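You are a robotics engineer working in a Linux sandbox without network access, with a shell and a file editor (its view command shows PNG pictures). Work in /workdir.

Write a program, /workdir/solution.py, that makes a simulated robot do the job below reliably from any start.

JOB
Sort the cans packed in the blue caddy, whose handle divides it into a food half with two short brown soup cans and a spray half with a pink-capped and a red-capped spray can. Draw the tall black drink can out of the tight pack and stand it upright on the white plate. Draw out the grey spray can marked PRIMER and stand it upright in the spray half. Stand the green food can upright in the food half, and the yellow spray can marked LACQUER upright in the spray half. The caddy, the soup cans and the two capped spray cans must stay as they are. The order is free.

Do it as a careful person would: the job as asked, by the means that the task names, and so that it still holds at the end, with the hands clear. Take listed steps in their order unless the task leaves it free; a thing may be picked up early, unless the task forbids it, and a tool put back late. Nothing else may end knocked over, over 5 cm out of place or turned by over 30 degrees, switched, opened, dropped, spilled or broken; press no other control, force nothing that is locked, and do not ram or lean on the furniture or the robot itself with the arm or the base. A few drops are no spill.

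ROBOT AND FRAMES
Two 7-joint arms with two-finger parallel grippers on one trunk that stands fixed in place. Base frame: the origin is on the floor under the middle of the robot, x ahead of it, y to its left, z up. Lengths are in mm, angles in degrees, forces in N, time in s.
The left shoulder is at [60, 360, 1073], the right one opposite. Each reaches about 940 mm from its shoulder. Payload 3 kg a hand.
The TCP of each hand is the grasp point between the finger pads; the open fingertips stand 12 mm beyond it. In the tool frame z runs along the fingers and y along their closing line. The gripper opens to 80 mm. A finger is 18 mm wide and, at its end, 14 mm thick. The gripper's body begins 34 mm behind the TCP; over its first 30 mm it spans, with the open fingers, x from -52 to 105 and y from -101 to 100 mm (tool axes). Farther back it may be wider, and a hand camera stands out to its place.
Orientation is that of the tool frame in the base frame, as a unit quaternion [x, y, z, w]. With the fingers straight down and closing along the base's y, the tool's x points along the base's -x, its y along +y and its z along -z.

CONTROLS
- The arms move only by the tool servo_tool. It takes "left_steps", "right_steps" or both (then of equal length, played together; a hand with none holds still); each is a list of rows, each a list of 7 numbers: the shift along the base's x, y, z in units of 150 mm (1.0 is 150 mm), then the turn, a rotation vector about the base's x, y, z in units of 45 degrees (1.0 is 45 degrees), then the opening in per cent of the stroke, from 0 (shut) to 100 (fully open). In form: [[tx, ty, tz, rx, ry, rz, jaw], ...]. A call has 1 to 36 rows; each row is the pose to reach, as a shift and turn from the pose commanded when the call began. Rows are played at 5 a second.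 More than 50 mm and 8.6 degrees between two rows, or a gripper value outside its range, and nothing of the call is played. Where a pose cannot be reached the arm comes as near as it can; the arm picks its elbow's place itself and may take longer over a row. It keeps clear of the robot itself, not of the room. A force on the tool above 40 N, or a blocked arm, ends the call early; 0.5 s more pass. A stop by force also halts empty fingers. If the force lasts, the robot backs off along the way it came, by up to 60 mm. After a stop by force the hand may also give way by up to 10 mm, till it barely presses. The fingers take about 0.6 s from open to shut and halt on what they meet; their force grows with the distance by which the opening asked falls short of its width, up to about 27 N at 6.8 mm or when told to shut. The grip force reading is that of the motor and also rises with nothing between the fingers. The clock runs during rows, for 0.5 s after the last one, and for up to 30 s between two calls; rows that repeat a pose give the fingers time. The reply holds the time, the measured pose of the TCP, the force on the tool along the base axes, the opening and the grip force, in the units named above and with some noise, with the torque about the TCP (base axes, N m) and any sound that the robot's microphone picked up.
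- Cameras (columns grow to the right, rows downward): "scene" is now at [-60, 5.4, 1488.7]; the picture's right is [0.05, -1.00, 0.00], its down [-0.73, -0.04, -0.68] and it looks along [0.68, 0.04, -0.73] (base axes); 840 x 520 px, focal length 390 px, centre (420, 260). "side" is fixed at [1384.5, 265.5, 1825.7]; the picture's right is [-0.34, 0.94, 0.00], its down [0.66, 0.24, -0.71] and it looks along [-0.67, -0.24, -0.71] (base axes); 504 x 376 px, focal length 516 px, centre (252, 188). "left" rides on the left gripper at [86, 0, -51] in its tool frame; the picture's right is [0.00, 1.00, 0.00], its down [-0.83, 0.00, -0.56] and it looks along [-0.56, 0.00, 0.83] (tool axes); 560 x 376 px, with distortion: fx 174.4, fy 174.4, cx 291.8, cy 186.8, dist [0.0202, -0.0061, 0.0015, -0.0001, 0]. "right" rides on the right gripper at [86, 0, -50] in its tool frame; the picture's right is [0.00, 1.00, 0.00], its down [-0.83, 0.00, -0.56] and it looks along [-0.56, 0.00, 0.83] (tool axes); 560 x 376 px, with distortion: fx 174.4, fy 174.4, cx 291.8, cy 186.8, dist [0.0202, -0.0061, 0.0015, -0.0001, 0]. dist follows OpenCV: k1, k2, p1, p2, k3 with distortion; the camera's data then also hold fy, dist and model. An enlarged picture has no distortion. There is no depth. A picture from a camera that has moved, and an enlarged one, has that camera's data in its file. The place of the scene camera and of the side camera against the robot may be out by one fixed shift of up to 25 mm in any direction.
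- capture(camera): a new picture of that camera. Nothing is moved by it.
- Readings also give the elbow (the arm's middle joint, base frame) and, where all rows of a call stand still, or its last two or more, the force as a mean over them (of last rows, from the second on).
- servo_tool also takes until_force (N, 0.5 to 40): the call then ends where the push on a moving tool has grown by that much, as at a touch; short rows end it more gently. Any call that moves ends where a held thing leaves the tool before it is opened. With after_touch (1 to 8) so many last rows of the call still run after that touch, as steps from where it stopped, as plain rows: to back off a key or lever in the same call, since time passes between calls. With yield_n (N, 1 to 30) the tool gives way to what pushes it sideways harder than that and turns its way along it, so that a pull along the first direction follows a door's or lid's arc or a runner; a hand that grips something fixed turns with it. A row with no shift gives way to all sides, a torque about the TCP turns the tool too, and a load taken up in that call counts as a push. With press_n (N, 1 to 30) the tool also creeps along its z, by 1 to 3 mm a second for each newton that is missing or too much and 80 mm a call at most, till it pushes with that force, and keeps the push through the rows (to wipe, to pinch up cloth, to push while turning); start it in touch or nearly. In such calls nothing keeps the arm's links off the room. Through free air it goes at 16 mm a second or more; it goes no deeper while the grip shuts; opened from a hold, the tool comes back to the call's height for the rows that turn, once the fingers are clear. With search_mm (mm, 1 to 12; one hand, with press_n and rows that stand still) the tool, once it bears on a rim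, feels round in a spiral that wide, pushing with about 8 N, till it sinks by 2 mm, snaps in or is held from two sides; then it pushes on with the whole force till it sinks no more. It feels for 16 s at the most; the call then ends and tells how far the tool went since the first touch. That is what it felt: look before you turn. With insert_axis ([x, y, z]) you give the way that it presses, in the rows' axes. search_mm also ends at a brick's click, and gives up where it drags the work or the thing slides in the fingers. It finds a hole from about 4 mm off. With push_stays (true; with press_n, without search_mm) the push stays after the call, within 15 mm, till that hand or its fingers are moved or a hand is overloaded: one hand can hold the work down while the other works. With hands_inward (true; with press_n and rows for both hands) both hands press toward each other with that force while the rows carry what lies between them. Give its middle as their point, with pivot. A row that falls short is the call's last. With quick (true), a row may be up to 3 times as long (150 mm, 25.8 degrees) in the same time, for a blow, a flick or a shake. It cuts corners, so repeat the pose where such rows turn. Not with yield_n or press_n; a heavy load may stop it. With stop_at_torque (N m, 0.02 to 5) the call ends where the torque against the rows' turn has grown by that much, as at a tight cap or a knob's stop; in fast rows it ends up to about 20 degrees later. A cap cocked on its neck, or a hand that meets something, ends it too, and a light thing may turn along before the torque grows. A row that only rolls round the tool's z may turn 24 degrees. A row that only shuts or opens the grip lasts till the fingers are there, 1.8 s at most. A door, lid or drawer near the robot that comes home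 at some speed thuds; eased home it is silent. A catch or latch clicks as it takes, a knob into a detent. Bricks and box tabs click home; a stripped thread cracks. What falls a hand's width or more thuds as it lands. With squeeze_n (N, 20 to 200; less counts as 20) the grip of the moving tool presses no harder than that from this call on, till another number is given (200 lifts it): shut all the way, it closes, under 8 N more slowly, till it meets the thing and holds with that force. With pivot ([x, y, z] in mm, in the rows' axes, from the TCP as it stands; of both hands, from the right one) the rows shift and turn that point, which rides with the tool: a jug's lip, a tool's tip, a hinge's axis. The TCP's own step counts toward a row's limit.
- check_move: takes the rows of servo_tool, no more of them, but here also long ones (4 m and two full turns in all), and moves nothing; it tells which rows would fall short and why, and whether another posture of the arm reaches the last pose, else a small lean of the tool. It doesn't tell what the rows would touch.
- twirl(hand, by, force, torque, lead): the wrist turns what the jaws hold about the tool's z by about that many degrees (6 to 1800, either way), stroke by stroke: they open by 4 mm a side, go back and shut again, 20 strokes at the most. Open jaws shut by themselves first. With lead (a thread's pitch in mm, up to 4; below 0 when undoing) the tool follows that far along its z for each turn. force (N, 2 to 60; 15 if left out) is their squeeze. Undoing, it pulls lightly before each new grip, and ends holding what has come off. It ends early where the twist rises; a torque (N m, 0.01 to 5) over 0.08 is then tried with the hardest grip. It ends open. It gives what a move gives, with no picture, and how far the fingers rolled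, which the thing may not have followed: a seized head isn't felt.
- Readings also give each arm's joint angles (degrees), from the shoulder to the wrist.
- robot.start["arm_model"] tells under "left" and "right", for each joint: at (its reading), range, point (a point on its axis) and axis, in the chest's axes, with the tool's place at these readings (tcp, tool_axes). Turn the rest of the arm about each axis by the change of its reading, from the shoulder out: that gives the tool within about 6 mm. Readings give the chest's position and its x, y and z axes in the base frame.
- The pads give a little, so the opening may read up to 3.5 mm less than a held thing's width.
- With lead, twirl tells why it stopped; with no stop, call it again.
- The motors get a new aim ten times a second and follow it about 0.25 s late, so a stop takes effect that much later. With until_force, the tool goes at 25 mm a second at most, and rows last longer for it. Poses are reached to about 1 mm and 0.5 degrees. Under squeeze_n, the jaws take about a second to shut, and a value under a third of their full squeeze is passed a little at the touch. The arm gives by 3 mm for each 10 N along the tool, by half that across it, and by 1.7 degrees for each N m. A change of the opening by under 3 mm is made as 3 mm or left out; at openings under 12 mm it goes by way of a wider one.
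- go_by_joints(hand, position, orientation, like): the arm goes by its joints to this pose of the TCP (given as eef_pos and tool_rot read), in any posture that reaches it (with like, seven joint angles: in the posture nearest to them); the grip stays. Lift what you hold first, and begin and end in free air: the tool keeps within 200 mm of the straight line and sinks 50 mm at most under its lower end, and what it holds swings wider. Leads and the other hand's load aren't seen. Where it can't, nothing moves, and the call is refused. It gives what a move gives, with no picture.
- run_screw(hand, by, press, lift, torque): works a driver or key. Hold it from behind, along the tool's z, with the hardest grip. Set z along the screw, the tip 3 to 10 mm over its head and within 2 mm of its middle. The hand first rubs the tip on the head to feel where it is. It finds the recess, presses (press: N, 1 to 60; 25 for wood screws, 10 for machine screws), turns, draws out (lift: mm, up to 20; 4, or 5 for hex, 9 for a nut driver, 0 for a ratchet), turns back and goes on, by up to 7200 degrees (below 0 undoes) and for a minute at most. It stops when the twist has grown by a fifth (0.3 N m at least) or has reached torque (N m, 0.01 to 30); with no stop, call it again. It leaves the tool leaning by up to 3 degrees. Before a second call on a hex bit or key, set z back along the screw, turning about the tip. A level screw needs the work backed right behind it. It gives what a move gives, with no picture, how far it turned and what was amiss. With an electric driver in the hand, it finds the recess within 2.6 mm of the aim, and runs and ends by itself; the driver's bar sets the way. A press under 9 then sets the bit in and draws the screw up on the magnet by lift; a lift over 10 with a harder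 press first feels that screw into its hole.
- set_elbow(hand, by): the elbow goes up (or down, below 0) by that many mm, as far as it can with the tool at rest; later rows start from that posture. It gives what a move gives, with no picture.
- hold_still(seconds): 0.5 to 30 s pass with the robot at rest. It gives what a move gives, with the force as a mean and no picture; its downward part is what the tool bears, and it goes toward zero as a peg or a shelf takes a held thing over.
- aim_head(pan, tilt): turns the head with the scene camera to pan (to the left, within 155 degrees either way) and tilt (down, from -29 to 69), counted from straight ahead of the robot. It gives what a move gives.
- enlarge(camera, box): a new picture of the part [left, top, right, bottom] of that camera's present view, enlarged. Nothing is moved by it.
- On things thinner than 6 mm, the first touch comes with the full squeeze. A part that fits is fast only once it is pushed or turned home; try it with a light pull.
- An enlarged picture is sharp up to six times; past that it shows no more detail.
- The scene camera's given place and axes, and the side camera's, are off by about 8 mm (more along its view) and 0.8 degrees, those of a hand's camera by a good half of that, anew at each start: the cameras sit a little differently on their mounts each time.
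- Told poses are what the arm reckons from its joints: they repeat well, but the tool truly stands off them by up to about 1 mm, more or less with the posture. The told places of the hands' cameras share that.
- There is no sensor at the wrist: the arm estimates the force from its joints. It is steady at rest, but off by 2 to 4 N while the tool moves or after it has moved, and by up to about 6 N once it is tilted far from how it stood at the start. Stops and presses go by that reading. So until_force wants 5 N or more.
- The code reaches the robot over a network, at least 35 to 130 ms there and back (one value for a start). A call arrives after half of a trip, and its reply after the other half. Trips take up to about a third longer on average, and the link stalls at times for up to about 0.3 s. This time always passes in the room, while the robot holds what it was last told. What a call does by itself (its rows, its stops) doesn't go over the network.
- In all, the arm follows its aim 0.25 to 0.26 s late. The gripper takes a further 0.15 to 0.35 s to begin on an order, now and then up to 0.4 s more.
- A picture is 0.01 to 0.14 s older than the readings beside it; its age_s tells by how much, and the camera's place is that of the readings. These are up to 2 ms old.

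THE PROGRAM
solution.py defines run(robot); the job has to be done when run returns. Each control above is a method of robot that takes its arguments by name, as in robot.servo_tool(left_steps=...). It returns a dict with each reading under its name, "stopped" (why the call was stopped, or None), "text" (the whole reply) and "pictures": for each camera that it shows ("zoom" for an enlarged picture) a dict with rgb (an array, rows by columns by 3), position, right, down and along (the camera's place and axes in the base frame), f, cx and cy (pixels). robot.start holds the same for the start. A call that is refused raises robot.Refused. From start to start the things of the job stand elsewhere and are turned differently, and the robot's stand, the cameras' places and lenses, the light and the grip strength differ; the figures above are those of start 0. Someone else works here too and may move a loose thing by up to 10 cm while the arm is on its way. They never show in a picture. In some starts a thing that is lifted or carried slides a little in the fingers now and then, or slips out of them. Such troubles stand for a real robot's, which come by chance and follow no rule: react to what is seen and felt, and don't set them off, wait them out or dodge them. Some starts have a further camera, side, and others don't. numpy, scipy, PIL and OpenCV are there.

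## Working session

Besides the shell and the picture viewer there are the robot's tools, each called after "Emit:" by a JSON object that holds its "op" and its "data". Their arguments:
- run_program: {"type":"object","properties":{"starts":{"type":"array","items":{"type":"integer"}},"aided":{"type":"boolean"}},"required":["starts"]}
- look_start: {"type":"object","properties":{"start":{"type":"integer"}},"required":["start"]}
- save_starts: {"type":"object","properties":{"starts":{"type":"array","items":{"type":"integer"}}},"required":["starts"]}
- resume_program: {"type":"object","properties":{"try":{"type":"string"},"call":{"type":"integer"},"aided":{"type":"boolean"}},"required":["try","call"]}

Start 0 reads:
time_s: 0.0
left_eef_pos: [605.3, 291.9, 1131.3]
left_tool_rot: [0.0, 1.0, 0.0, -0.001]
left_wrist_force: [0.0, 0.0, 0.0]
left_torque: [0.0, 0.0, 0.0]
left_gripper_width: 80.1
left_finger_force: 0.0
left_joint angles: [1.9, -1.8, 5.1, 111.6, 0.2, 70.2, 6.9]
left_elbow: [131.7, 350.2, 1391.0]
right_eef_pos: [477.1, -201.5, 1110.8]
right_tool_rot: [0.0, 1.0, 0.0, 0.0]
right_wrist_force: [0.0, 0.0, 0.0]
right_torque: [0.0, 0.0, 0.0]
right_gripper_width: 80.1
right_finger_force: 0.0
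right_joint angles: [12.4, -19.4, 7.6, 133.2, 2.8, 66.0, 18.5]
right_elbow: [30.0, -354.9, 1398.2]
chest position: [-0.0, -0.0, 1072.9]
chest axes: [[1.0, 0.0, 0.0], [0.0, 1.0, 0.0], [0.0, 0.0, 1.0]]
head pan, tilt: [3.0, 46.8]
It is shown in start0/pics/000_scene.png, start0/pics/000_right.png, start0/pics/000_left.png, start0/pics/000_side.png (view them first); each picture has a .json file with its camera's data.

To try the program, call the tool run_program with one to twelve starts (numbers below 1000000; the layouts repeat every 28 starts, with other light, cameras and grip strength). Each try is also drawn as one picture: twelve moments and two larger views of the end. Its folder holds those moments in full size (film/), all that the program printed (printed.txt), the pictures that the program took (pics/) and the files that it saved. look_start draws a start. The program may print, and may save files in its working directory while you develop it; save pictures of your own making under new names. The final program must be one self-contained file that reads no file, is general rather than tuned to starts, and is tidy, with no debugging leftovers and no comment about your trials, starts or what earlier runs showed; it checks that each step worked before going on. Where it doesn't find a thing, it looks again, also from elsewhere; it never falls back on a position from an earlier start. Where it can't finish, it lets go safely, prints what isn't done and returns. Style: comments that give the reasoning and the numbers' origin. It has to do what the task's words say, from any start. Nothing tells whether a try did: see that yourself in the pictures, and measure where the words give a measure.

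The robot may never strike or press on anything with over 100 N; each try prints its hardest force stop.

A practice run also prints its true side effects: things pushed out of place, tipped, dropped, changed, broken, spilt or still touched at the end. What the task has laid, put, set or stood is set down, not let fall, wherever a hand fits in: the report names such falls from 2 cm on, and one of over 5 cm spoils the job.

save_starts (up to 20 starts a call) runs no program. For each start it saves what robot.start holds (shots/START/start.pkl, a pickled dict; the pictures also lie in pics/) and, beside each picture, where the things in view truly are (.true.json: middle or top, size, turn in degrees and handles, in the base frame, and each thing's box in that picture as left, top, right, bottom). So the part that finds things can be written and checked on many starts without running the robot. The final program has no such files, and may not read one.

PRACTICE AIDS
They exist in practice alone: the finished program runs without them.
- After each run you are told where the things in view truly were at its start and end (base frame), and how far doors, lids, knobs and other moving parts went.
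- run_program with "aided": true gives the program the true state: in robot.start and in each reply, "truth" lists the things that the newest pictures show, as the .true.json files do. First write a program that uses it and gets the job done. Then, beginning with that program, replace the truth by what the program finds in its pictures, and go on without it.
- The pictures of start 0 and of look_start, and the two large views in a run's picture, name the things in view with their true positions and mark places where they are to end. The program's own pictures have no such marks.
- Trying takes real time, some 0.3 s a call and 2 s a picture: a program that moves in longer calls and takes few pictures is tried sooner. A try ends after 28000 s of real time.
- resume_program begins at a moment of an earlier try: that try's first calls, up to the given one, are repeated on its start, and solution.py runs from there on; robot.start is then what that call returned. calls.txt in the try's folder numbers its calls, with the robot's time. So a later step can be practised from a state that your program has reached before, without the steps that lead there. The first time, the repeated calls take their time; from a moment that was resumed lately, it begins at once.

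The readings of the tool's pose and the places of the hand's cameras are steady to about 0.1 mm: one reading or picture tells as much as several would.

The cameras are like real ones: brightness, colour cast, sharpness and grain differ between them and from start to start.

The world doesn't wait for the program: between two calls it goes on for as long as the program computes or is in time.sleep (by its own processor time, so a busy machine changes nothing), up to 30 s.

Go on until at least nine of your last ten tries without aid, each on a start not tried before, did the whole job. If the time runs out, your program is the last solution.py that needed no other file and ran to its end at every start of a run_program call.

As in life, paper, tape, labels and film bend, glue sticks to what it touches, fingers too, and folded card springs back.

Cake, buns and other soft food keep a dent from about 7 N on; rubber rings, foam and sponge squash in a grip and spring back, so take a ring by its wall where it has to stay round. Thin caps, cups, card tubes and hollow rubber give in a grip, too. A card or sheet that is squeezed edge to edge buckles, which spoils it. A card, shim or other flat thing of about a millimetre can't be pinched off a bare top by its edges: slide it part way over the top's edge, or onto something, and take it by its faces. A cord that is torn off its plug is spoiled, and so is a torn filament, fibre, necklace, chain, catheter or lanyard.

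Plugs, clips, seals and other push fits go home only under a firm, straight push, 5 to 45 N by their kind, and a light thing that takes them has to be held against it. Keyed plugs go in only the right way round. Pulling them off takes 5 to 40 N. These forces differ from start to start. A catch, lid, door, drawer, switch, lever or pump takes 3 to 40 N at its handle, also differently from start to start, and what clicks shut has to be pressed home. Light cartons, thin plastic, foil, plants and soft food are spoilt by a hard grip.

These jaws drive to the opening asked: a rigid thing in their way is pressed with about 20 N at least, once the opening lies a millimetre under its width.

```bash
cd /workdir; ls -laR . | head -50; cat start0/pics/*.json; nproc; free -g; python3 --version; python3 -c "import numpy, scipy, cv2, PIL; print(numpy.__version__, scipy.__version__, cv2.__version__, PIL.__version__)"; pip list 2>/dev/null
```

```text
.:
total 16
drwxr-xr-x  4 agent agent 4096 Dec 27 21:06 .
drwxr-xr-x 22 root  root  4096 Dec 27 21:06 ..
drwxr-xr-x  2 agent agent 4096 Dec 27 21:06 pics
drwxr-xr-x  3 agent agent 4096 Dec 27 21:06 start0

./pics:
total 8
drwxr-xr-x 2 agent agent 4096 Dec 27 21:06 .
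drwxr-xr-x 4 agent agent 4096 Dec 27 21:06 ..

./start0:
total 12
drwxr-xr-x 3 agent agent 4096 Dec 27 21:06 .
drwxr-xr-x 4 agent agent 4096 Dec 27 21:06 ..
drwxr-xr-x 2 agent agent 4096 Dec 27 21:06 pics

./start0/pics:
total 1628
drwxr-xr-x 2 agent agent   4096 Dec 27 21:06 .
drwxr-xr-x 3 agent agent   4096 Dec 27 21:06 ..
-rw-r--r-- 1 agent agent    271 Jan  1  1970 000_left.json
-rw-r--r-- 1 agent agent 314658 Jan  1  1970 000_left.png
-rw-r--r-- 1 agent agent    273 Jan  1  1970 000_right.json
-rw-r--r-- 1 agent agent 321026 Jan  1  1970 000_right.png
-rw-r--r-- 1 agent agent    194 Jan  1  1970 000_scene.json
-rw-r--r-- 1 agent agent 683839 Jan  1  1970 000_scene.png
-rw-r--r-- 1 agent agent    196 Jan  1  1970 000_side.json
-rw-r--r-- 1 agent agent 316203 Jan  1  1970 000_side.png
{"position": [518.7, 293.1, 1182.2], "right": [0.001, 1.0, 0.0002], "down": [0.8281, -0.001, 0.5606], "along": [0.5606, -0.0003, -0.8281], "f": 174.4, "cx": 291.8, "cy": 186.8, "fy": 174.4, "dist": [0.0202, -0.0061, 0.0015, -0.0001, 0], "model": "radial", "age_s": 0.042}{"position": [390.5, -201.7, 1161.5], "right": [0.0002, 1.0, 0.0004], "down": [0.8269, -0.0004, 0.5623], "along": [0.5623, 0.0003, -0.8269], "f": 174.4, "cx": 291.8, "cy": 186.8, "fy": 174.4, "dist": [0.0202, -0.0061, 0.0015, -0.0001, 0], "model": "radial", "age_s": 0.045}{"position": [-60.0, 5.4, 1488.7], "right": [0.0517, -0.9987, 0.0], "down": [-0.7278, -0.0377, -0.6847], "along": [0.6838, 0.0354, -0.7288], "f": 390.1, "cx": 420.0, "cy": 260.0, "age_s": 0.025}{"position": [1384.5, 265.5, 1825.7], "right": [-0.3402, 0.9404, 0.0], "down": [0.6637, 0.2401, -0.7084], "along": [-0.6662, -0.241, -0.7058], "f": 516.5, "cx": 252.0, "cy": 188.0, "age_s": 0.018}2
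               total        used        free      shared  buff/cache   available
Mem:               3           0           3           0           0           3
Swap:              0           0           0
Python 3.13.15
2.3.5 1.16.1 4.12.0 12.3.0
```

View /workdir/start0/pics/000_scene.png

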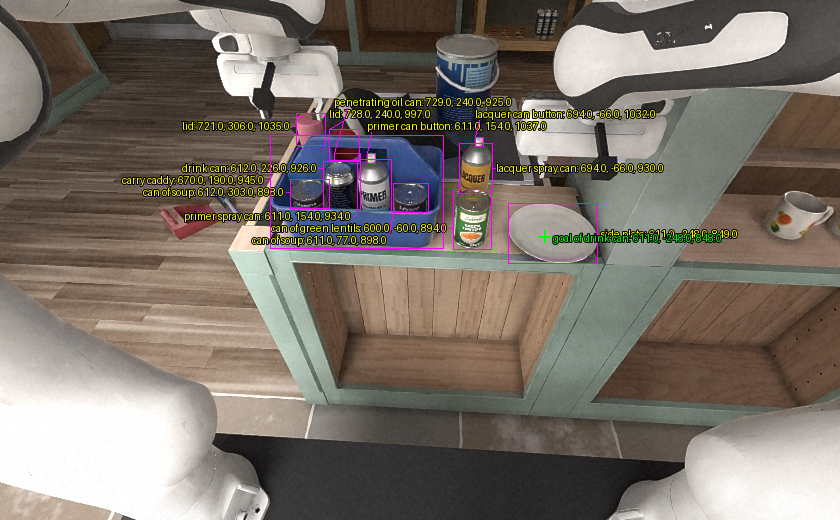

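View /workdir/start0/pics/000_right.png

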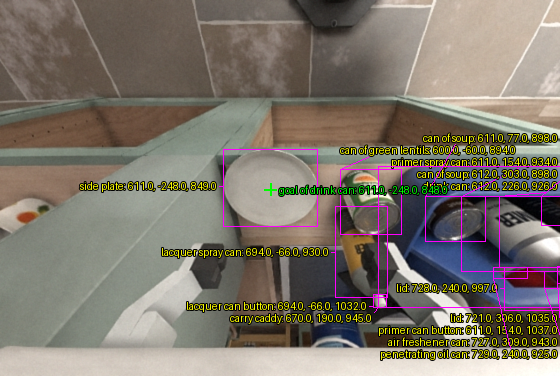

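View /workdir/start0/pics/000_left.png

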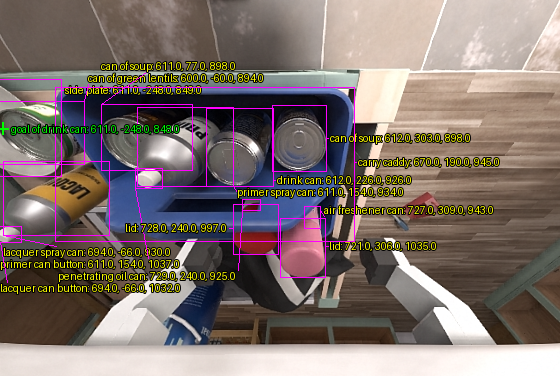

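View /workdir/start0/pics/000_side.png

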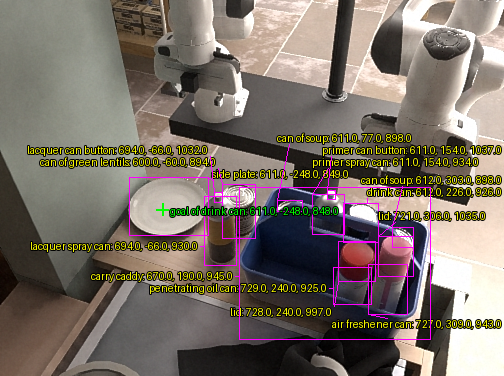

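Emit:
{"op": "save_starts", "data": {"starts": [0,1,2,3,4,5,6,7,8,9,10,11,12,13,14,15,16,17,18,19]}}

```text
shots/0: start.pkl, pics/000_scene.true.json, pics/000_right.true.json, pics/000_left.true.json, pics/000_side.true.json
shots/1: start.pkl, pics/000_scene.true.json, pics/000_right.true.json, pics/000_left.true.json, pics/000_side.true.json
shots/2: start.pkl, pics/000_scene.true.json, pics/000_right.true.json, pics/000_left.true.json, pics/000_side.true.json
shots/3: start.pkl, pics/000_scene.true.json, pics/000_right.true.json, pics/000_left.true.json, pics/000_side.true.json
shots/4: start.pkl, pics/000_scene.true.json, pics/000_right.true.json, pics/000_left.true.json, pics/000_side.true.json
shots/5: start.pkl, pics/000_scene.true.json, pics/000_right.true.json, pics/000_left.true.json, pics/000_side.true.json
shots/6: start.pkl, pics/000_scene.true.json, pics/000_right.true.json, pics/000_left.true.json, pics/000_side.true.json
shots/7: start.pkl, pics/000_scene.true.json, pics/000_right.true.json, pics/000_left.true.json, pics/000_side.true.json
shots/8: start.pkl, pics/000_scene.true.json, pics/000_right.true.json, pics/000_left.true.json, pics/000_side.true.json
shots/9: start.pkl, pics/000_scene.true.json, pics/000_right.true.json, pics/000_left.true.json, pics/000_side.true.json
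shots/10: start.pkl, pics/000_scene.true.json, pics/000_right.true.json, pics/000_left.true.json, pics/000_side.true.json
shots/11: start.pkl, pics/000_scene.true.json, pics/000_right.true.json, pics/000_left.true.json, pics/000_side.true.json
shots/12: start.pkl, pics/000_scene.true.json, pics/000_right.true.json, pics/000_left.true.json, pics/000_side.true.json
shots/13: start.pkl, pics/000_scene.true.json, pics/000_right.true.json, pics/000_left.true.json, pics/000_side.true.json
shots/14: start.pkl, pics/000_scene.true.json, pics/000_right.true.json, pics/000_left.true.json, pics/000_side.true.json
shots/15: start.pkl, pics/000_scene.true.json, pics/000_right.true.json, pics/000_left.true.json, pics/000_side.true.json
shots/16: start.pkl, pics/000_scene.true.json, pics/000_right.true.json, pics/000_left.true.json, pics/000_side.true.json
shots/17: start.pkl, pics/000_scene.true.json, pics/000_right.true.json, pics/000_left.true.json, pics/000_side.true.json
shots/18: start.pkl, pics/000_scene.true.json, pics/000_right.true.json, pics/000_left.true.json, pics/000_side.true.json
shots/19: start.pkl, pics/000_scene.true.json, pics/000_right.true.json, pics/000_left.true.json, pics/000_side.true.json
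```

Emit:
{"op": "save_starts", "data": {"starts": [20,21,22,23,24,25,26,27,28,29,30,31,32,33,34,35,36,37,38,39]}}

```text
shots/20: start.pkl, pics/000_scene.true.json, pics/000_right.true.json, pics/000_left.true.json, pics/000_side.true.json
shots/21: start.pkl, pics/000_scene.true.json, pics/000_right.true.json, pics/000_left.true.json, pics/000_side.true.json
shots/22: start.pkl, pics/000_scene.true.json, pics/000_right.true.json, pics/000_left.true.json, pics/000_side.true.json
shots/23: start.pkl, pics/000_scene.true.json, pics/000_right.true.json, pics/000_left.true.json, pics/000_side.true.json
shots/24: start.pkl, pics/000_scene.true.json, pics/000_right.true.json, pics/000_left.true.json, pics/000_side.true.json
shots/25: start.pkl, pics/000_scene.true.json, pics/000_right.true.json, pics/000_left.true.json, pics/000_side.true.json
shots/26: start.pkl, pics/000_scene.true.json, pics/000_right.true.json, pics/000_left.true.json, pics/000_side.true.json
shots/27: start.pkl, pics/000_scene.true.json, pics/000_right.true.json, pics/000_left.true.json, pics/000_side.true.json
shots/28: start.pkl, pics/000_scene.true.json, pics/000_right.true.json, pics/000_left.true.json, pics/000_side.true.json
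shots/29: start.pkl, pics/000_scene.true.json, pics/000_right.true.json, pics/000_left.true.json, pics/000_side.true.json
shots/30: start.pkl, pics/000_scene.true.json, pics/000_right.true.json, pics/000_left.true.json, pics/000_side.true.json
shots/31: start.pkl, pics/000_scene.true.json, pics/000_right.true.json, pics/000_left.true.json, pics/000_side.true.json
shots/32: start.pkl, pics/000_scene.true.json, pics/000_right.true.json, pics/000_left.true.json, pics/000_side.true.json
shots/33: start.pkl, pics/000_scene.true.json, pics/000_right.true.json, pics/000_left.true.json, pics/000_side.true.json
shots/34: start.pkl, pics/000_scene.true.json, pics/000_right.true.json, pics/000_left.true.json, pics/000_side.true.json
shots/35: start.pkl, pics/000_scene.true.json, pics/000_right.true.json, pics/000_left.true.json, pics/000_side.true.json
shots/36: start.pkl, pics/000_scene.true.json, pics/000_right.true.json, pics/000_left.true.json, pics/000_side.true.json
shots/37: start.pkl, pics/000_scene.true.json, pics/000_right.true.json, pics/000_left.true.json, pics/000_side.true.json
shots/38: start.pkl, pics/000_scene.true.json, pics/000_right.true.json, pics/000_left.true.json, pics/000_side.true.json
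shots/39: start.pkl, pics/000_scene.true.json, pics/000_right.true.json, pics/000_left.true.json, pics/000_side.true.json
```

```bash
cd /workdir; ls shots/0 shots/0/pics; cat shots/0/pics/000_scene.true.json; python3 -c "
import pickle
s=pickle.load(open('shots/0/start.pkl','rb'))
for k,v in s.items():
    if k=='pictures':
        for c,p in v.items(): print(c,{a:(b.shape if a=='rgb' else b) for a,b in p.items()})
    else: print(k,repr(v))
"
```

```text
shots/0:
pics
start.pkl

shots/0/pics:
000_left.json
000_left.png
000_left.true.json
000_right.json
000_right.png
000_right.true.json
000_scene.json
000_scene.png
000_scene.true.json
000_side.json
000_side.png
000_side.true.json
{"time_s": 0.0, "things": [{"name": "drink can", "centre": [612.0, 226.0, 926.0], "size": [66.0, 66.0, 166.0], "yaw": -90.0, "tilt": 0, "foot_top_z": [843.0, 1009.0], "box": [323, 161, 360, 209]}, {"name": "side plate", "centre": [611.0, -248.0, 849.0], "size": [200.0, 197.0, 20.0], "yaw": -87.0, "tilt": 0, "foot_top_z": [839.0, 859.0], "box": [508, 203, 597, 263]}, {"name": "primer spray can", "centre": [611.0, 154.0, 934.0], "size": [64.0, 64.0, 182.0], "yaw": -90.0, "tilt": 0, "foot_top_z": [843.0, 1025.0], "box": [357, 159, 391, 211]}, {"name": "can of green lentils", "centre": [600.0, -60.0, 894.0], "size": [75.0, 75.0, 110.0], "yaw": -90.0, "tilt": 0, "foot_top_z": [839.0, 949.0], "box": [453, 189, 491, 249]}, {"name": "lacquer spray can", "centre": [694.0, -66.0, 930.0], "size": [64.0, 64.0, 182.0], "yaw": -111.0, "tilt": 0, "foot_top_z": [839.0, 1021.0], "box": [459, 143, 492, 193]}, {"name": "lid", "centre": [721.0, 306.0, 1035.0], "size": [57.0, 57.0, 52.0], "yaw": -90.0, "tilt": 4, "foot_top_z": [1006.0, 1063.0], "box": [296, 113, 325, 145]}, {"name": "primer can button", "centre":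 [611.0, 154.0, 1037.0], "handles": [[611.0, 154.0, 1043.0]], "moves": "slides", "axis": [0.01, 0.0, -1.0], "now": -0.0, "shut_open": [0.0, 4.0], "box": [367, 153, 375, 163]}, {"name": "lid", "centre": [728.0, 240.0, 997.0], "size": [66.0, 66.0, 46.0], "yaw": -90.0, "tilt": 0, "foot_top_z": [974.0, 1020.0], "box": [329, 129, 359, 160]}, {"name": "can of soup", "centre": [612.0, 303.0, 898.0], "size": [75.0, 75.0, 110.0], "yaw": -90.0, "tilt": 0, "foot_top_z": [843.0, 953.0], "box": [290, 179, 329, 208]}, {"name": "air freshener can", "centre": [727.0, 309.0, 943.0], "size": [57.0, 57.0, 195.0], "yaw": -90.0, "tilt": 4, "foot_top_z": [843.0, 1043.0]}, {"name": "penetrating oil can", "centre": [729.0, 240.0, 925.0], "size": [66.0, 66.0, 162.0], "yaw": -90.0, "tilt": 0, "foot_top_z": [844.0, 1006.0], "box": [334, 153, 360, 161]}, {"name": "carry caddy", "centre": [670.0, 190.0, 945.0], "size": [360.0, 260.0, 210.0], "yaw": -90.0, "tilt": 0, "foot_top_z": [839.0, 1050.0], "handles": [[670.0, 190.0, 1038.0]], "box": [270, 135, 443, 248]}, {"name": "lacquer can button", "centre": [694.0, -66.0, 1032.0], "handles": [[694.0, -66.0, 1039.0]], "moves": "slides", "axis": [0.0, 0.0, -1.0], "now": -0.0, "shut_open": [0.0, 4.0], "box": [475, 137, 483, 146]}, {"name": "can of soup", "centre": [611.0, 77.0, 898.0], "size": [75.0, 75.0, 110.0], "yaw": -90.0, "tilt": 0, "foot_top_z": [843.0, 953.0], "box": [393, 183, 428, 212]}]}stopped None
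text 'time_s: 0.0\nleft_eef_pos: [605.3, 291.9, 1131.3]\nleft_tool_rot: [0.0, 1.0, 0.0, -0.001]\nleft_wrist_force: [0.0, 0.0, 0.0]\nleft_torque: [0.0, 0.0, 0.0]\nleft_gripper_width: 80.1\nleft_finger_force: 0.0\nleft_joint angles: [1.9, -1.8, 5.1, 111.6, 0.2, 70.2, 6.9]\nleft_elbow: [131.7, 350.2, 1391.0]\nright_eef_pos: [477.1, -201.5, 1110.8]\nright_tool_rot: [0.0, 1.0, 0.0, 0.0]\nright_wrist_force: [0.0, 0.0, 0.0]\nright_torque: [0.0, 0.0, 0.0]\nright_gripper_width: 80.1\nright_finger_force: 0.0\nright_joint angles: [12.4, -19.4, 7.6, 133.2, 2.8, 66.0, 18.5]\nright_elbow: [30.0, -354.9, 1398.2]\nchest position: [-0.0, -0.0, 1072.9]\nchest axes: [[1.0, 0.0, 0.0], [0.0, 1.0, 0.0], [0.0, 0.0, 1.0]]\nhead pan, tilt: [3.0, 46.8]'
time_s 0.0
left_eef_pos [605.3, 291.9, 1131.3]
left_tool_rot [0.0, 1.0, 0.0, -0.001]
left_wrist_force [0.0, 0.0, 0.0]
left_torque [0.0, 0.0, 0.0]
left_gripper_width 80.1
left_finger_force 0.0
left_joint angles [1.9, -1.8, 5.1, 111.6, 0.2, 70.2, 6.9]
left_elbow [131.7, 350.2, 1391.0]
right_eef_pos [477.1, -201.5, 1110.8]
right_tool_rot [0.0, 1.0, 0.0, 0.0]
right_wrist_force [0.0, 0.0, 0.0]
right_torque [0.0, 0.0, 0.0]
right_gripper_width 80.1
right_finger_force 0.0
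right_joint angles [12.4, -19.4, 7.6, 133.2, 2.8, 66.0, 18.5]
right_elbow [30.0, -354.9, 1398.2]
chest position [-0.0, -0.0, 1072.9]
chest axes [[1.0, 0.0, 0.0], [0.0, 1.0, 0.0], [0.0, 0.0, 1.0]]
head pan, tilt [3.0, 46.8]
scene {'position': array([ -60. ,    5.4, 1488.7]), 'right': array([ 0.0517, -0.9987,  0.    ]), 'down': array([-0.7278, -0.0377, -0.6847]), 'along': array([ 0.6838,  0.0354, -0.7288]), 'f': 390.1, 'cx': 420.0, 'cy': 260.0, 'age_s': 0.025, 'rgb': (520, 840, 3)}
right {'position': array([ 390.5, -201.7, 1161.5]), 'right': array([2.e-04, 1.e+00, 4.e-04]), 'down': array([ 8.269e-01, -4.000e-04,  5.623e-01]), 'along': array([ 5.623e-01,  3.000e-04, -8.269e-01]), 'f': 174.4, 'cx': 291.8, 'cy': 186.8, 'fy': 174.4, 'dist': array([ 0.0202, -0.0061,  0.0015, -0.0001,  0.    ]), 'model': 'radial', 'age_s': 0.045, 'rgb': (376, 560, 3)}
left {'position': array([ 518.7,  293.1, 1182.2]), 'right': array([1.e-03, 1.e+00, 2.e-04]), 'down': array([ 0.8281, -0.001 ,  0.5606]), 'along': array([ 5.606e-01, -3.000e-04, -8.281e-01]), 'f': 174.4, 'cx': 291.8, 'cy': 186.8, 'fy': 174.4, 'dist': array([ 0.0202, -0.0061,  0.0015, -0.0001,  0.    ]), 'model': 'radial', 'age_s': 0.042, 'rgb': (376, 560, 3)}
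side {'position': array([1384.5,  265.5, 1825.7]), 'right': array([-0.3402,  0.9404,  0.    ]), 'down': array([ 0.6637,  0.2401, -0.7084]), 'along': array([-0.6662, -0.241 , -0.7058]), 'f': 516.5, 'cx': 252.0, 'cy': 188.0, 'age_s': 0.018, 'rgb': (376, 504, 3)}
arm_model {'left': {'at': [1.94, -1.76, 5.1, 111.61, 0.2, 70.23, 6.92], 'range': [[-164.0, 164.0], [-99.0, 99.0], [-164.0, 164.0], [6.0, 174.0], [-164.0, 164.0], [-33.0, 179.0], [-209.0, 119.0]], 'point': [[60.0, 360.0, 0.0], [60.0, 360.0, 0.0], [50.3, 360.3, 315.9], [132.2, 350.2, 318.4], [518.4, 302.7, 265.5], [518.4, 302.7, 265.5], [605.6, 292.0, 158.3]], 'axis': [[0.0, 0.0, -1.0], [0.0338, 0.9994, 0.0], [0.0306, -0.001, -0.9995], [0.1225, 0.9925, 0.0027], [-0.9335, 0.1143, 0.3398], [0.1214, 0.9926, -0.0005], [0.0017, 0.0003, 1.0]], 'slides': [False, False, False, False, False, False, False], 'tcp': [605.4, 291.9, 58.3], 'tool_axes': [[-1.0, 0.0009, 0.0017], [0.0009, 1.0, -0.0003], [-0.0017, -0.0003, -1.0]]}, 'right': {'at': [12.43, -19.41, 7.64, 133.22, 2.76, 66.04, 18.53], 'range': [[-164.0, 164.0], [-99.0, 99.0], [-164.0, 164.0], [6.0, 174.0], [-164.0, 164.0], [-33.0, 179.0], [-209.0, 119.0]], 'point': [[60.0, -360.0, 0.0], [60.0, -360.0, 0.0], [-42.5, -382.6, 298.0], [30.4, -355.3, 325.2], [393.7, -229.4, 244.7], [393.7, -229.4, 244.7], [477.1, -201.5, 137.7]], 'axis': [[0.0, 0.0, 1.0], [-0.2152, 0.9766, 0.0], [-0.3245, -0.0715, 0.9432], [-0.3358, 0.9409, -0.0442], [0.8666, 0.2902, -0.4058], [-0.3176, 0.9482, -0.0002], [0.0003, -0.0001, -1.0]], 'slides': [False, False, False, False, False, False, False], 'tcp': [477.2, -201.5, 37.7], 'tool_axes': [[-1.0, 0.0001, -0.0003], [0.0001, 1.0, -0.0001], [0.0003, -0.0001, -1.0]]}}
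```

```bash
cd /workdir; cat > summ.py <<'E'
import json,pickle,glob,sys,numpy as np
for s in range(40):
    st=pickle.load(open(f'shots/{s}/start.pkl','rb'))
    T={}
    for f in glob.glob(f'shots/{s}/pics/*.true.json'):
        for t in json.load(open(f))['things']:
            T[(t['name'],tuple(t['centre']))]=t
    print('==',s,'L',st['left_eef_pos'],'R',st['right_eef_pos'],'chest',st['chest position'],st['head pan, tilt'],list(st['pictures']))
    for k in sorted(T):
        t=T[k]
        if 'size' in t: print('   ',t['name'],t['centre'],t['size'],t['yaw'],t['tilt'],t['foot_top_z'])
E
python3 summ.py | head -150
```

```text
== 0 L [605.3, 291.9, 1131.3] R [477.1, -201.5, 1110.8] chest [-0.0, -0.0, 1072.9] [3.0, 46.8] ['scene', 'right', 'left', 'side']
    air freshener can [727.0, 309.0, 943.0] [57.0, 57.0, 195.0] -90.0 4 [843.0, 1043.0]
    can of green lentils [600.0, -60.0, 894.0] [75.0, 75.0, 110.0] -90.0 0 [839.0, 949.0]
    can of soup [611.0, 77.0, 898.0] [75.0, 75.0, 110.0] -90.0 0 [843.0, 953.0]
    can of soup [612.0, 303.0, 898.0] [75.0, 75.0, 110.0] -90.0 0 [843.0, 953.0]
    carry caddy [670.0, 190.0, 945.0] [360.0, 260.0, 210.0] -90.0 0 [839.0, 1050.0]
    drink can [612.0, 226.0, 926.0] [66.0, 66.0, 166.0] -90.0 0 [843.0, 1009.0]
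    lacquer spray can [694.0, -66.0, 930.0] [64.0, 64.0, 182.0] -111.0 0 [839.0, 1021.0]
    lid [721.0, 306.0, 1035.0] [57.0, 57.0, 52.0] -90.0 4 [1006.0, 1063.0]
    lid [728.0, 240.0, 997.0] [66.0, 66.0, 46.0] -90.0 0 [974.0, 1020.0]
    penetrating oil can [729.0, 240.0, 925.0] [66.0, 66.0, 162.0] -90.0 0 [844.0, 1006.0]
    primer spray can [611.0, 154.0, 934.0] [64.0, 64.0, 182.0] -90.0 0 [843.0, 1025.0]
    side plate [611.0, -248.0, 849.0] [200.0, 197.0, 20.0] -87.0 0 [839.0, 859.0]
== 1 L [592.1, 335.3, 1181.6] R [645.1, -166.7, 1151.7] chest [-0.0, -0.0, 1072.9] [6.0, 34.1] ['scene', 'right', 'left', 'side']
    air freshener can [727.0, 358.0, 943.0] [57.0, 57.0, 195.0] -90.0 4 [843.0, 1043.0]
    can of green lentils [633.0, -22.0, 894.0] [75.0, 75.0, 110.0] -94.0 0 [839.0, 949.0]
    can of soup [611.0, 127.0, 898.0] [75.0, 75.0, 110.0] -90.0 0 [843.0, 953.0]
    can of soup [612.0, 353.0, 898.0] [75.0, 75.0, 110.0] -90.0 0 [843.0, 954.0]
    carry caddy [670.0, 240.0, 945.0] [360.0, 260.0, 210.0] -90.0 0 [839.0, 1050.0]
    drink can [612.0, 276.0, 926.0] [66.0, 66.0, 166.0] -90.0 0 [843.0, 1009.0]
    lacquer spray can [740.0, -10.0, 930.0] [64.0, 64.0, 182.0] -90.0 0 [839.0, 1021.0]
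    lid [722.0, 356.0, 1035.0] [57.0, 57.0, 52.0] -90.0 4 [1006.0, 1064.0]
    lid [728.0, 289.0, 997.0] [66.0, 66.0, 46.0] -90.0 0 [974.0, 1020.0]
    penetrating oil can [729.0, 289.0, 925.0] [66.0, 66.0, 162.0] -90.0 0 [844.0, 1006.0]
    primer spray can [611.0, 204.0, 934.0] [64.0, 64.0, 182.0] -90.0 0 [843.0, 1025.0]
    side plate [705.0, -185.0, 849.0] [200.0, 197.0, 20.0] -94.0 0 [839.0, 859.0]Traceback (most recent call last):
  File "/workdir/summ.py", line 7, in <module>
    T[(t['name'],tuple(t['centre']))]=t
                       ~^^^^^^^^^^
KeyError: 'centre'
```

```bash
cd /workdir; cat > summ.py <<'E'
import json,pickle,glob,sys,numpy as np
def truth(s):
    T={}
    for f in glob.glob(f'shots/{s}/pics/*.true.json'):
        for t in json.load(open(f))['things']:
            if 'centre' in t: T[(t['name'],tuple(t['centre']))]=t
            else: T[(t['name'],)]=t
    return T
if __name__=='__main__':
  names=set()
  for s in range(40):
    st=pickle.load(open(f'shots/{s}/start.pkl','rb'))
    T=truth(s)
    for k in T: names.add((k[0],tuple(T[k].get('size',[]))))
    c=[t for k,t in T.items() if k[0]=='carry caddy'][0]
    a=np.radians(c['yaw']+90); R=np.array([[np.cos(a),np.sin(a)],[-np.sin(a),np.cos(a)]])
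    o=f"{s} cad {[int(x) for x in c['centre']]} y{c['yaw']:.0f} "
    for k in sorted(T):
        t=T[k]
        if 'size' in t and k[0] not in('carry caddy','lid'):
            p=R@(np.array(t['centre'][:2])-c['centre'][:2])
            o+=f"{k[0].replace('can of ','')[:4]}({p[0]:.0f},{p[1]:.0f}){'t%d'%t['tilt'] if t['tilt'] else ''} "
    print(o)
  for n in sorted(names): print(n)
E
python3 summ.py
```

```text
0 cad [670, 190, 945] y-90 air (57,119)t4 gree(-70,-250) soup(-59,-113) soup(-58,113) drin(-58,36) lacq(24,-256) pene(59,50) prim(-59,-36) side(-59,-438) 
1 cad [670, 240, 945] y-90 air (57,118)t4 gree(-37,-262) soup(-59,-113) soup(-58,113) drin(-58,36) lacq(70,-250) pene(59,49) prim(-59,-36) side(35,-425) Traceback (most recent call last):
  File "/workdir/summ.py", line 21, in <module>
    p=R@(np.array(t['centre'][:2])-c['centre'][:2])
                  ~^^^^^^^^^^
KeyError: 'centre'
```

```bash
cd /workdir; cat shots/2/pics/000_scene.true.json; echo; cat shots/2/pics/000_left.true.json
```

```text
{"time_s": 0.0, "things": [{"name": "drink can", "centre": [562.0, 176.0, 926.0], "size": [66.0, 66.0, 166.0], "yaw": -90.0, "tilt": 0, "foot_top_z": [843.0, 1009.0], "box": [513, 373, 585, 445]}, {"name": "side plate", "centre": [627.0, -288.0, 849.0], "size": [200.0, 197.0, 20.0], "yaw": 174.0, "tilt": 0, "foot_top_z": [839.0, 859.0], "box": [173, 188, 315, 317]}, {"name": "primer spray can", "centre": [561.0, 104.0, 934.0], "size": [64.0, 64.0, 182.0], "yaw": -90.0, "tilt": 0, "foot_top_z": [843.0, 1025.0], "box": [469, 332, 533, 409]}, {"name": "caddy", "top": [679.0, 139.0, 844.0], "size": [316.0, 99.0], "yaw": -90.0}, {"name": "can of green lentils", "centre": [563.0, -102.0, 894.0], "size": [75.0, 75.0, 110.0], "yaw": 114.0, "tilt": 0, "foot_top_z": [839.0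, 949.0], "box": [339, 244, 401, 326]}, {"name": "caddy", "top": [562.0, 140.0, 843.0], "size": [316.0, 99.0], "yaw": -90.0}, {"name": "lacquer spray can", "centre": [711.0, -100.0, 930.0], "size": [64.0, 64.0, 182.0], "yaw": 170.0, "tilt": 0, "foot_top_z": [839.0, 1021.0], "box": [253, 322, 326, 405]}, {"name": "lacquer can button", "centre": [711.0, -100.0, 1033.0], "handles": [[711.0, -100.0, 1039.0]], "moves": "slides", "axis": [0.0, 0.0, -1.0], "now": -0.0, "shut_open": [0.0, 4.0], "box": [267, 332, 283, 349]}, {"name": "lid", "centre": [672.0, 256.0, 1035.0], "size": [57.0, 57.0, 52.0], "yaw": -90.0, "tilt": 4, "foot_top_z": [1006.0, 1064.0], "box": [535, 499, 596, 520]}, {"name": "primer can button", "centre": [561.0, 104.0, 1037.0], "handles": [[561.0, 104.0, 1043.0]], "moves": "slides", "axis": [0.01, 0.0, -1.0], "now": -0.0, "shut_open": [0.0, 4.0], "box": [500, 342, 516, 359]}, {"name": "lid", "centre": [678.0, 189.0, 997.0], "size": [66.0, 66.0, 46.0], "yaw": -90.0, "tilt": 0, "foot_top_z": [974.0, 1020.0], "box": [470, 461, 535, 520]}, {"name": "can of soup", "centre": [562.0, 253.0, 898.0], "size": [75.0, 75.0, 110.0], "yaw": -90.0, "tilt": 0, "foot_top_z": [843.0, 953.0], "box": [558, 419, 638, 492]}, {"name": "air freshener can", "centre": [677.0, 258.0, 943.0], "size": [57.0, 57.0, 195.0], "yaw": -90.0, "tilt": 4, "foot_top_z": [843.0, 1043.0]}, {"name": "can of soup", "centre": [561.0, 27.0, 898.0], "size": [75.0, 75.0, 110.0], "yaw": -90.0, "tilt": 0, "foot_top_z": [843.0, 953.0], "box": [418, 302, 480, 375]}, {"name": "carry caddy", "centre": [620.0, 140.0, 945.0], "size": [360.0, 260.0, 210.0], "yaw": -90.0, "tilt": 0, "foot_top_z": [839.0, 1050.0], "handles": [[620.0, 140.0, 1038.0]], "box": [314, 266, 678, 520]}, {"name": "penetrating oil can", "centre":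 [679.0, 189.0, 925.0], "size": [66.0, 66.0, 162.0], "yaw": -90.0, "tilt": 0, "foot_top_z": [844.0, 1006.0], "box": [463, 483, 479, 520]}]}
{"time_s": 0.0, "things": [{"name": "drink can", "centre": [562.0, 176.0, 926.0], "size": [66.0, 66.0, 166.0], "yaw": -90.0, "tilt": 0, "foot_top_z": [843.0, 1009.0], "box": [204, 134, 259, 200]}, {"name": "side plate", "centre": [627.0, -288.0, 849.0], "size": [200.0, 197.0, 20.0], "yaw": 174.0, "tilt": 0, "foot_top_z": [839.0, 859.0], "box": [0, 133, 104, 206]}, {"name": "primer spray can", "centre": [561.0, 104.0, 934.0], "size": [64.0, 64.0, 182.0], "yaw": -90.0, "tilt": 0, "foot_top_z": [843.0, 1025.0], "box": [155, 133, 228, 202]}, {"name": "caddy", "top": [679.0, 139.0, 844.0], "size": [316.0, 99.0], "yaw": -90.0}, {"name": "can of green lentils", "centre": [563.0, -102.0, 894.0], "size": [75.0, 75.0, 110.0], "yaw": 114.0, "tilt": 0, "foot_top_z": [839.0, 949.0], "box": [51, 138, 112, 186]}, {"name": "caddy", "top": [562.0, 140.0, 843.0], "size": [316.0, 99.0], "yaw": -90.0}, {"name": "lacquer spray can", "centre": [711.0, -100.0, 930.0], "size": [64.0, 64.0, 182.0], "yaw": 170.0, "tilt": 0, "foot_top_z": [839.0, 1021.0], "box": [83, 202, 137, 259]}, {"name": "lacquer can button", "centre": [711.0, -100.0, 1033.0], "handles": [[711.0, -100.0, 1039.0]], "moves": "slides", "axis": [0.0, 0.0, -1.0], "now": -0.0, "shut_open": [0.0, 4.0], "box": [80, 254, 95, 265]}, {"name": "lid", "centre": [672.0, 256.0, 1035.0], "size": [57.0, 57.0, 52.0], "yaw": -90.0, "tilt": 4, "foot_top_z": [1006.0, 1064.0], "box": [259, 224, 294, 268]}, {"name": "primer can button", "centre": [561.0, 104.0, 1037.0], "handles": [[561.0, 104.0, 1043.0]], "moves": "slides", "axis": [0.01, 0.0, -1.0], "now": -0.0, "shut_open": [0.0, 4.0], "box": [155, 190, 172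, 204]}, {"name": "lid", "centre": [678.0, 189.0, 997.0], "size": [66.0, 66.0, 46.0], "yaw": -90.0, "tilt": 0, "foot_top_z": [974.0, 1020.0], "box": [225, 212, 261, 251]}, {"name": "can of soup", "centre": [562.0, 253.0, 898.0], "size": [75.0, 75.0, 110.0], "yaw": -90.0, "tilt": 0, "foot_top_z": [843.0, 953.0], "box": [255, 134, 296, 186]}, {"name": "air freshener can", "centre": [677.0, 258.0, 943.0], "size": [57.0, 57.0, 195.0], "yaw": -90.0, "tilt": 4, "foot_top_z": [843.0, 1043.0], "box": [277, 210, 294, 231]}, {"name": "can of soup", "centre": [561.0, 27.0, 898.0], "size": [75.0, 75.0, 110.0], "yaw": -90.0, "tilt": 0, "foot_top_z": [843.0, 953.0], "box": [125, 133, 195, 186]}, {"name": "carry caddy", "centre": [620.0, 140.0, 945.0], "size": [360.0, 260.0, 210.0], "yaw": -90.0, "tilt": 0, "foot_top_z": [839.0, 1050.0], "handles": [[620.0, 140.0, 1038.0]], "box": [92, 120, 314, 241]}, {"name": "penetrating oil can", "centre": [679.0, 189.0, 925.0], "size": [66.0, 66.0, 162.0], "yaw": -90.0, "tilt": 0, "foot_top_z": [844.0, 1006.0], "box": [233, 208, 246, 216]}]}
```

```bash
cd /workdir; sed -i "s/if 'size' in t and k\[0\] not in('carry caddy','lid')/if 'size' in t and 'centre' in t and k[0] not in('carry caddy','lid')/" summ.py; python3 summ.py; python3 -c "
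import pickle
for s in range(40):
    st=pickle.load(open(f'shots/{s}/start.pkl','rb'))
    p=st['pictures']
    print(s,st['left_eef_pos'],st['right_eef_pos'],st['left_tool_rot'],st['chest position'][2],st['head pan, tilt'],p['scene']['position'],p['scene']['f'],p['scene']['rgb'].shape,p['left']['f'],p['left']['rgb'].shape,'side' in p)
"
```

```text
0 cad [670, 190, 945] y-90 air (57,119)t4 gree(-70,-250) soup(-59,-113) soup(-58,113) drin(-58,36) lacq(24,-256) pene(59,50) prim(-59,-36) side(-59,-438) 
1 cad [670, 240, 945] y-90 air (57,118)t4 gree(-37,-262) soup(-59,-113) soup(-58,113) drin(-58,36) lacq(70,-250) pene(59,49) prim(-59,-36) side(35,-425) 
2 cad [620, 140, 945] y-90 air (57,118)t4 gree(-57,-242) soup(-59,-113) soup(-58,113) drin(-58,36) lacq(91,-240) pene(59,49) prim(-59,-36) side(7,-428) 
3 cad [620, 190, 945] y-90 air (57,118)t4 gree(-50,-244) soup(-59,-113) soup(-58,113) drin(-58,36) lacq(70,-250) pene(59,49) prim(-59,-36) side(35,-419) 
4 cad [670, 190, 945] y-90 air (58,118)t4 gree(-70,-250) soup(-59,-113) soup(-58,113) drin(-58,36) lacq(25,-246) pene(59,49) prim(-59,-36) side(18,-426) 
5 cad [720, 190, 945] y-90 air (57,119)t4 gree(-99,-236)t1 soup(-59,-113) soup(-58,113) drin(-58,36) lacq(95,-252) pene(59,50) prim(-59,-36) side(0,-410) 
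6 cad [620, 190, 945] y-90 air (57,118)t4 gree(-93,-244)t1 soup(-59,-113) soup(-58,113) drin(-58,36) lacq(63,-252) pene(59,49) prim(-59,-36) side(0,-410) 
7 cad [670, 190, 945] y-90 air (57,118)t4 gree(-46,-240) soup(-59,-113) soup(-58,113) drin(-58,36) lacq(50,-253) pene(59,49) prim(-59,-36) side(47,-444) 
8 cad [720, 190, 945] y-90 air (57,118)t4 gree(-96,-233)t1 soup(-59,-113) soup(-58,113) drin(-58,36) lacq(32,-244) pene(59,49) prim(-59,-36) side(0,-410) 
9 cad [620, 190, 945] y-90 air (57,118)t4 gree(-68,-260) soup(-59,-113) soup(-58,113) drin(-58,36) hard(335,60) lacq(70,-250) pene(59,49) prim(-59,-36) side(-20,-435) 
10 cad [620, 190, 945] y-90 air (57,118)t4 gree(-25,-246) soup(-59,-113) soup(-58,113) drin(-58,36) hard(335,60) lacq(82,-243) pene(59,49) prim(-59,-36) side(32,-426) 
11 cad [720, 190, 945] y-90 air (57,118)t4 gree(-21,-246) soup(-59,-113) soup(-58,113) drin(-58,36) lacq(70,-250) pene(59,49) prim(-59,-36) side(-33,-437) 
12 cad [670, 190, 945] y-90 air (57,118)t4 gree(-70,-250) soup(-59,-113) soup(-58,113) drin(-58,36) lacq(38,-257) pene(59,49) prim(-59,-36) side(55,-420) 
13 cad [620, 240, 945] y-90 air (58,118)t4 gree(-83,-250)t1 soup(-59,-113) soup(-58,113) drin(-58,36) lacq(107,-235) pene(59,49) prim(-59,-36) side(20,-424) 
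14 cad [720, 190, 945] y-90 air (57,118)t4 gree(-86,-240)t1 soup(-59,-113) soup(-58,113) drin(-58,36) lacq(70,-250) pene(59,49) prim(-59,-36) side(53,-416) 
15 cad [670, 140, 945] y-90 air (57,119)t4 gree(-41,-245) soup(-59,-113) soup(-58,113) drin(-58,36) lacq(70,-250) pene(59,50) prim(-59,-36) side(-17,-419) 
16 cad [670, 190, 945] y-90 air (57,118)t4 gree(-70,-250) soup(-59,-113) soup(-58,113) drin(-58,36) lacq(21,-257) pene(59,49) prim(-59,-36) side(0,-410) 
17 cad [670, 190, 945] y-90 air (57,119)t4 gree(-104,-246)t1 soup(-59,-113) soup(-58,113) drin(-58,36) lacq(70,-250) pene(59,50) prim(-59,-36) side(0,-410) 
18 cad [720, 190, 945] y-90 air (57,118)t4 gree(-90,-246)t1 soup(-59,-113) soup(-58,113) drin(-58,36) lacq(20,-255) pene(59,49) prim(-59,-36) side(-12,-445) 
19 cad [670, 140, 945] y-90 air (57,119)t4 gree(-34,-236) soup(-59,-113) soup(-58,113) drin(-58,36) hard(335,60) lacq(-104,-355)t1 pene(59,50) prim(-59,-36) side(59,-433) 
20 cad [670, 240, 945] y-90 air (57,118)t4 gree(-52,-236) soup(-59,-113) soup(-58,113) drin(-58,36) lacq(105,-253) pene(59,49) prim(-59,-36) side(6,-399) 
21 cad [670, 240, 945] y-90 air (57,118)t4 gree(-70,-250) soup(-59,-113) soup(-58,113) drin(-58,36) lacq(41,-245) pene(59,49) prim(-59,-36) side(-38,-432) 
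22 cad [620, 240, 945] y-90 air (57,118)t4 gree(-70,-250) soup(-59,-113) soup(-58,113) drin(-58,36) lacq(55,-244) pene(59,49) prim(-59,-36) side(15,-414) 
23 cad [670, 190, 945] y-90 air (57,118)t4 gree(-70,-250) soup(-59,-113) soup(-58,113) drin(-58,36) lacq(107,-244) pene(59,49) prim(-59,-36) side(0,-410) 
24 cad [670, 140, 945] y-90 air (57,118)t4 gree(-70,-250) soup(-59,-113) soup(-58,113) drin(-58,36) lacq(16,-268) pene(59,49) prim(-59,-36) side(-34,-444) 
25 cad [620, 190, 945] y-90 air (57,119)t4 gree(-85,-235)t1 soup(-59,-113) soup(-58,113) drin(-58,36) hard(335,60) lacq(39,-252) pene(59,50) prim(-59,-36) side(0,-410) 
26 cad [720, 190, 945] y-90 air (57,118)t4 gree(-27,-249) soup(-59,-113) soup(-58,113) drin(-58,36) lacq(70,-250) pene(59,49) prim(-59,-36) side(0,-410) 
27 cad [620, 190, 945] y-90 air (57,119)t4 gree(-79,-233) soup(-59,-113) soup(-58,113) drin(-58,36) lacq(89,-246) pene(59,50) prim(-59,-36) side(-20,-428) 
28 cad [670, 190, 945] y-90 air (57,118)t4 gree(-70,-250) soup(-59,-113) soup(-58,113) drin(-58,36) lacq(24,-256) pene(59,49) prim(-59,-36) side(-59,-438) 
29 cad [670, 240, 945] y-90 air (57,119)t4 gree(-37,-262) soup(-59,-113) soup(-58,113) drin(-58,36) lacq(70,-250) pene(59,49) prim(-59,-36) side(35,-425) 
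30 cad [620, 140, 945] y-90 air (57,119)t4 gree(-57,-242) soup(-59,-113) soup(-58,113) drin(-58,36) lacq(91,-240) pene(59,49) prim(-59,-36) side(7,-428) 
31 cad [620, 190, 945] y-90 air (58,118)t4 gree(-50,-244) soup(-59,-113) soup(-58,113) drin(-58,36) lacq(70,-250) pene(59,49) prim(-59,-36) side(35,-419) 
32 cad [670, 190, 945] y-90 air (57,118)t4 gree(-70,-250) soup(-59,-113) soup(-58,113) drin(-58,36) lacq(25,-246) pene(59,49) prim(-59,-36) side(18,-426) 
33 cad [720, 190, 945] y-90 air (57,118)t4 gree(-99,-236)t1 soup(-59,-113) soup(-58,113) drin(-58,36) lacq(95,-252) pene(59,49) prim(-59,-36) side(0,-410) 
34 cad [620, 190, 945] y-90 air (57,118)t4 gree(-93,-244)t1 soup(-59,-113) soup(-58,113) drin(-58,36) lacq(63,-252) pene(59,49) prim(-59,-36) side(0,-410) 
35 cad [670, 190, 945] y-90 air (57,119)t4 gree(-46,-240) soup(-59,-113) soup(-58,113) drin(-58,36) lacq(50,-253) pene(59,50) prim(-59,-36) side(47,-444) 
36 cad [720, 190, 945] y-90 air (57,118)t4 gree(-96,-233)t1 soup(-59,-113) soup(-58,113) drin(-58,36) lacq(32,-244) pene(59,49) prim(-59,-36) side(0,-410) 
37 cad [620, 190, 945] y-90 air (57,118)t4 gree(-68,-260) soup(-59,-113) soup(-58,113) drin(-58,36) lacq(70,-250) pene(59,49) prim(-59,-36) side(-20,-435) 
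38 cad [620, 190, 945] y-90 air (57,119)t4 gree(-25,-246) soup(-59,-113) soup(-58,113) drin(-58,36) lacq(82,-243) pene(59,49) prim(-59,-36) side(32,-426) 
39 cad [720, 190, 945] y-90 air (57,118)t4 gree(-21,-246) soup(-59,-113) soup(-58,113) drin(-58,36) lacq(70,-250) pene(59,49) prim(-59,-36) side(-33,-437) 
('air freshener can', (57.0, 57.0, 195.0))
('caddy', (316.0, 99.0))
('can of green lentils', (75.0, 75.0, 110.0))
('can of soup', (75.0, 75.0, 110.0))
('carry caddy', (360.0, 260.0, 210.0))
('drink can', (66.0, 66.0, 166.0))
('hard hat', (190.0, 235.0, 146.0))
('lacquer can button', ())
('lacquer spray can', (64.0, 64.0, 182.0))
('lid', (57.0, 57.0, 52.0))
('lid', (66.0, 66.0, 46.0))
('penetrating oil can', (66.0, 66.0, 162.0))
('primer can button', ())
('primer spray can', (64.0, 64.0, 182.0))
('side plate', (200.0, 197.0, 20.0))
0 [605.3, 291.9, 1131.3] [477.1, -201.5, 1110.8] [0.0, 1.0, 0.0, -0.001] 1072.9 [3.0, 46.8] [ -60.     5.4 1488.7] 390.1 (520, 840, 3) 174.4 (376, 560, 3) True
1 [592.1, 335.3, 1181.6] [645.1, -166.7, 1151.7] [0.0, 1.0, 0.0, 0.0] 1072.9 [6.0, 34.1] [ -46.7   12.3 1513.4] 391.4 (520, 840, 3) 174.4 (376, 560, 3) TrueTraceback (most recent call last):
  File "<string>", line 6, in <module>
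    print(s,st['left_eef_pos'],st['right_eef_pos'],st['left_tool_rot'],st['chest position'][2],st['head pan, tilt'],p['scene']['position'],p['scene']['f'],p['scene']['rgb'].shape,p['left']['f'],p['left']['rgb'].shape,'side' in p)
                                                                                               ~~^^^^^^^^^^^^^^^^^^
KeyError: 'head pan, tilt'
```

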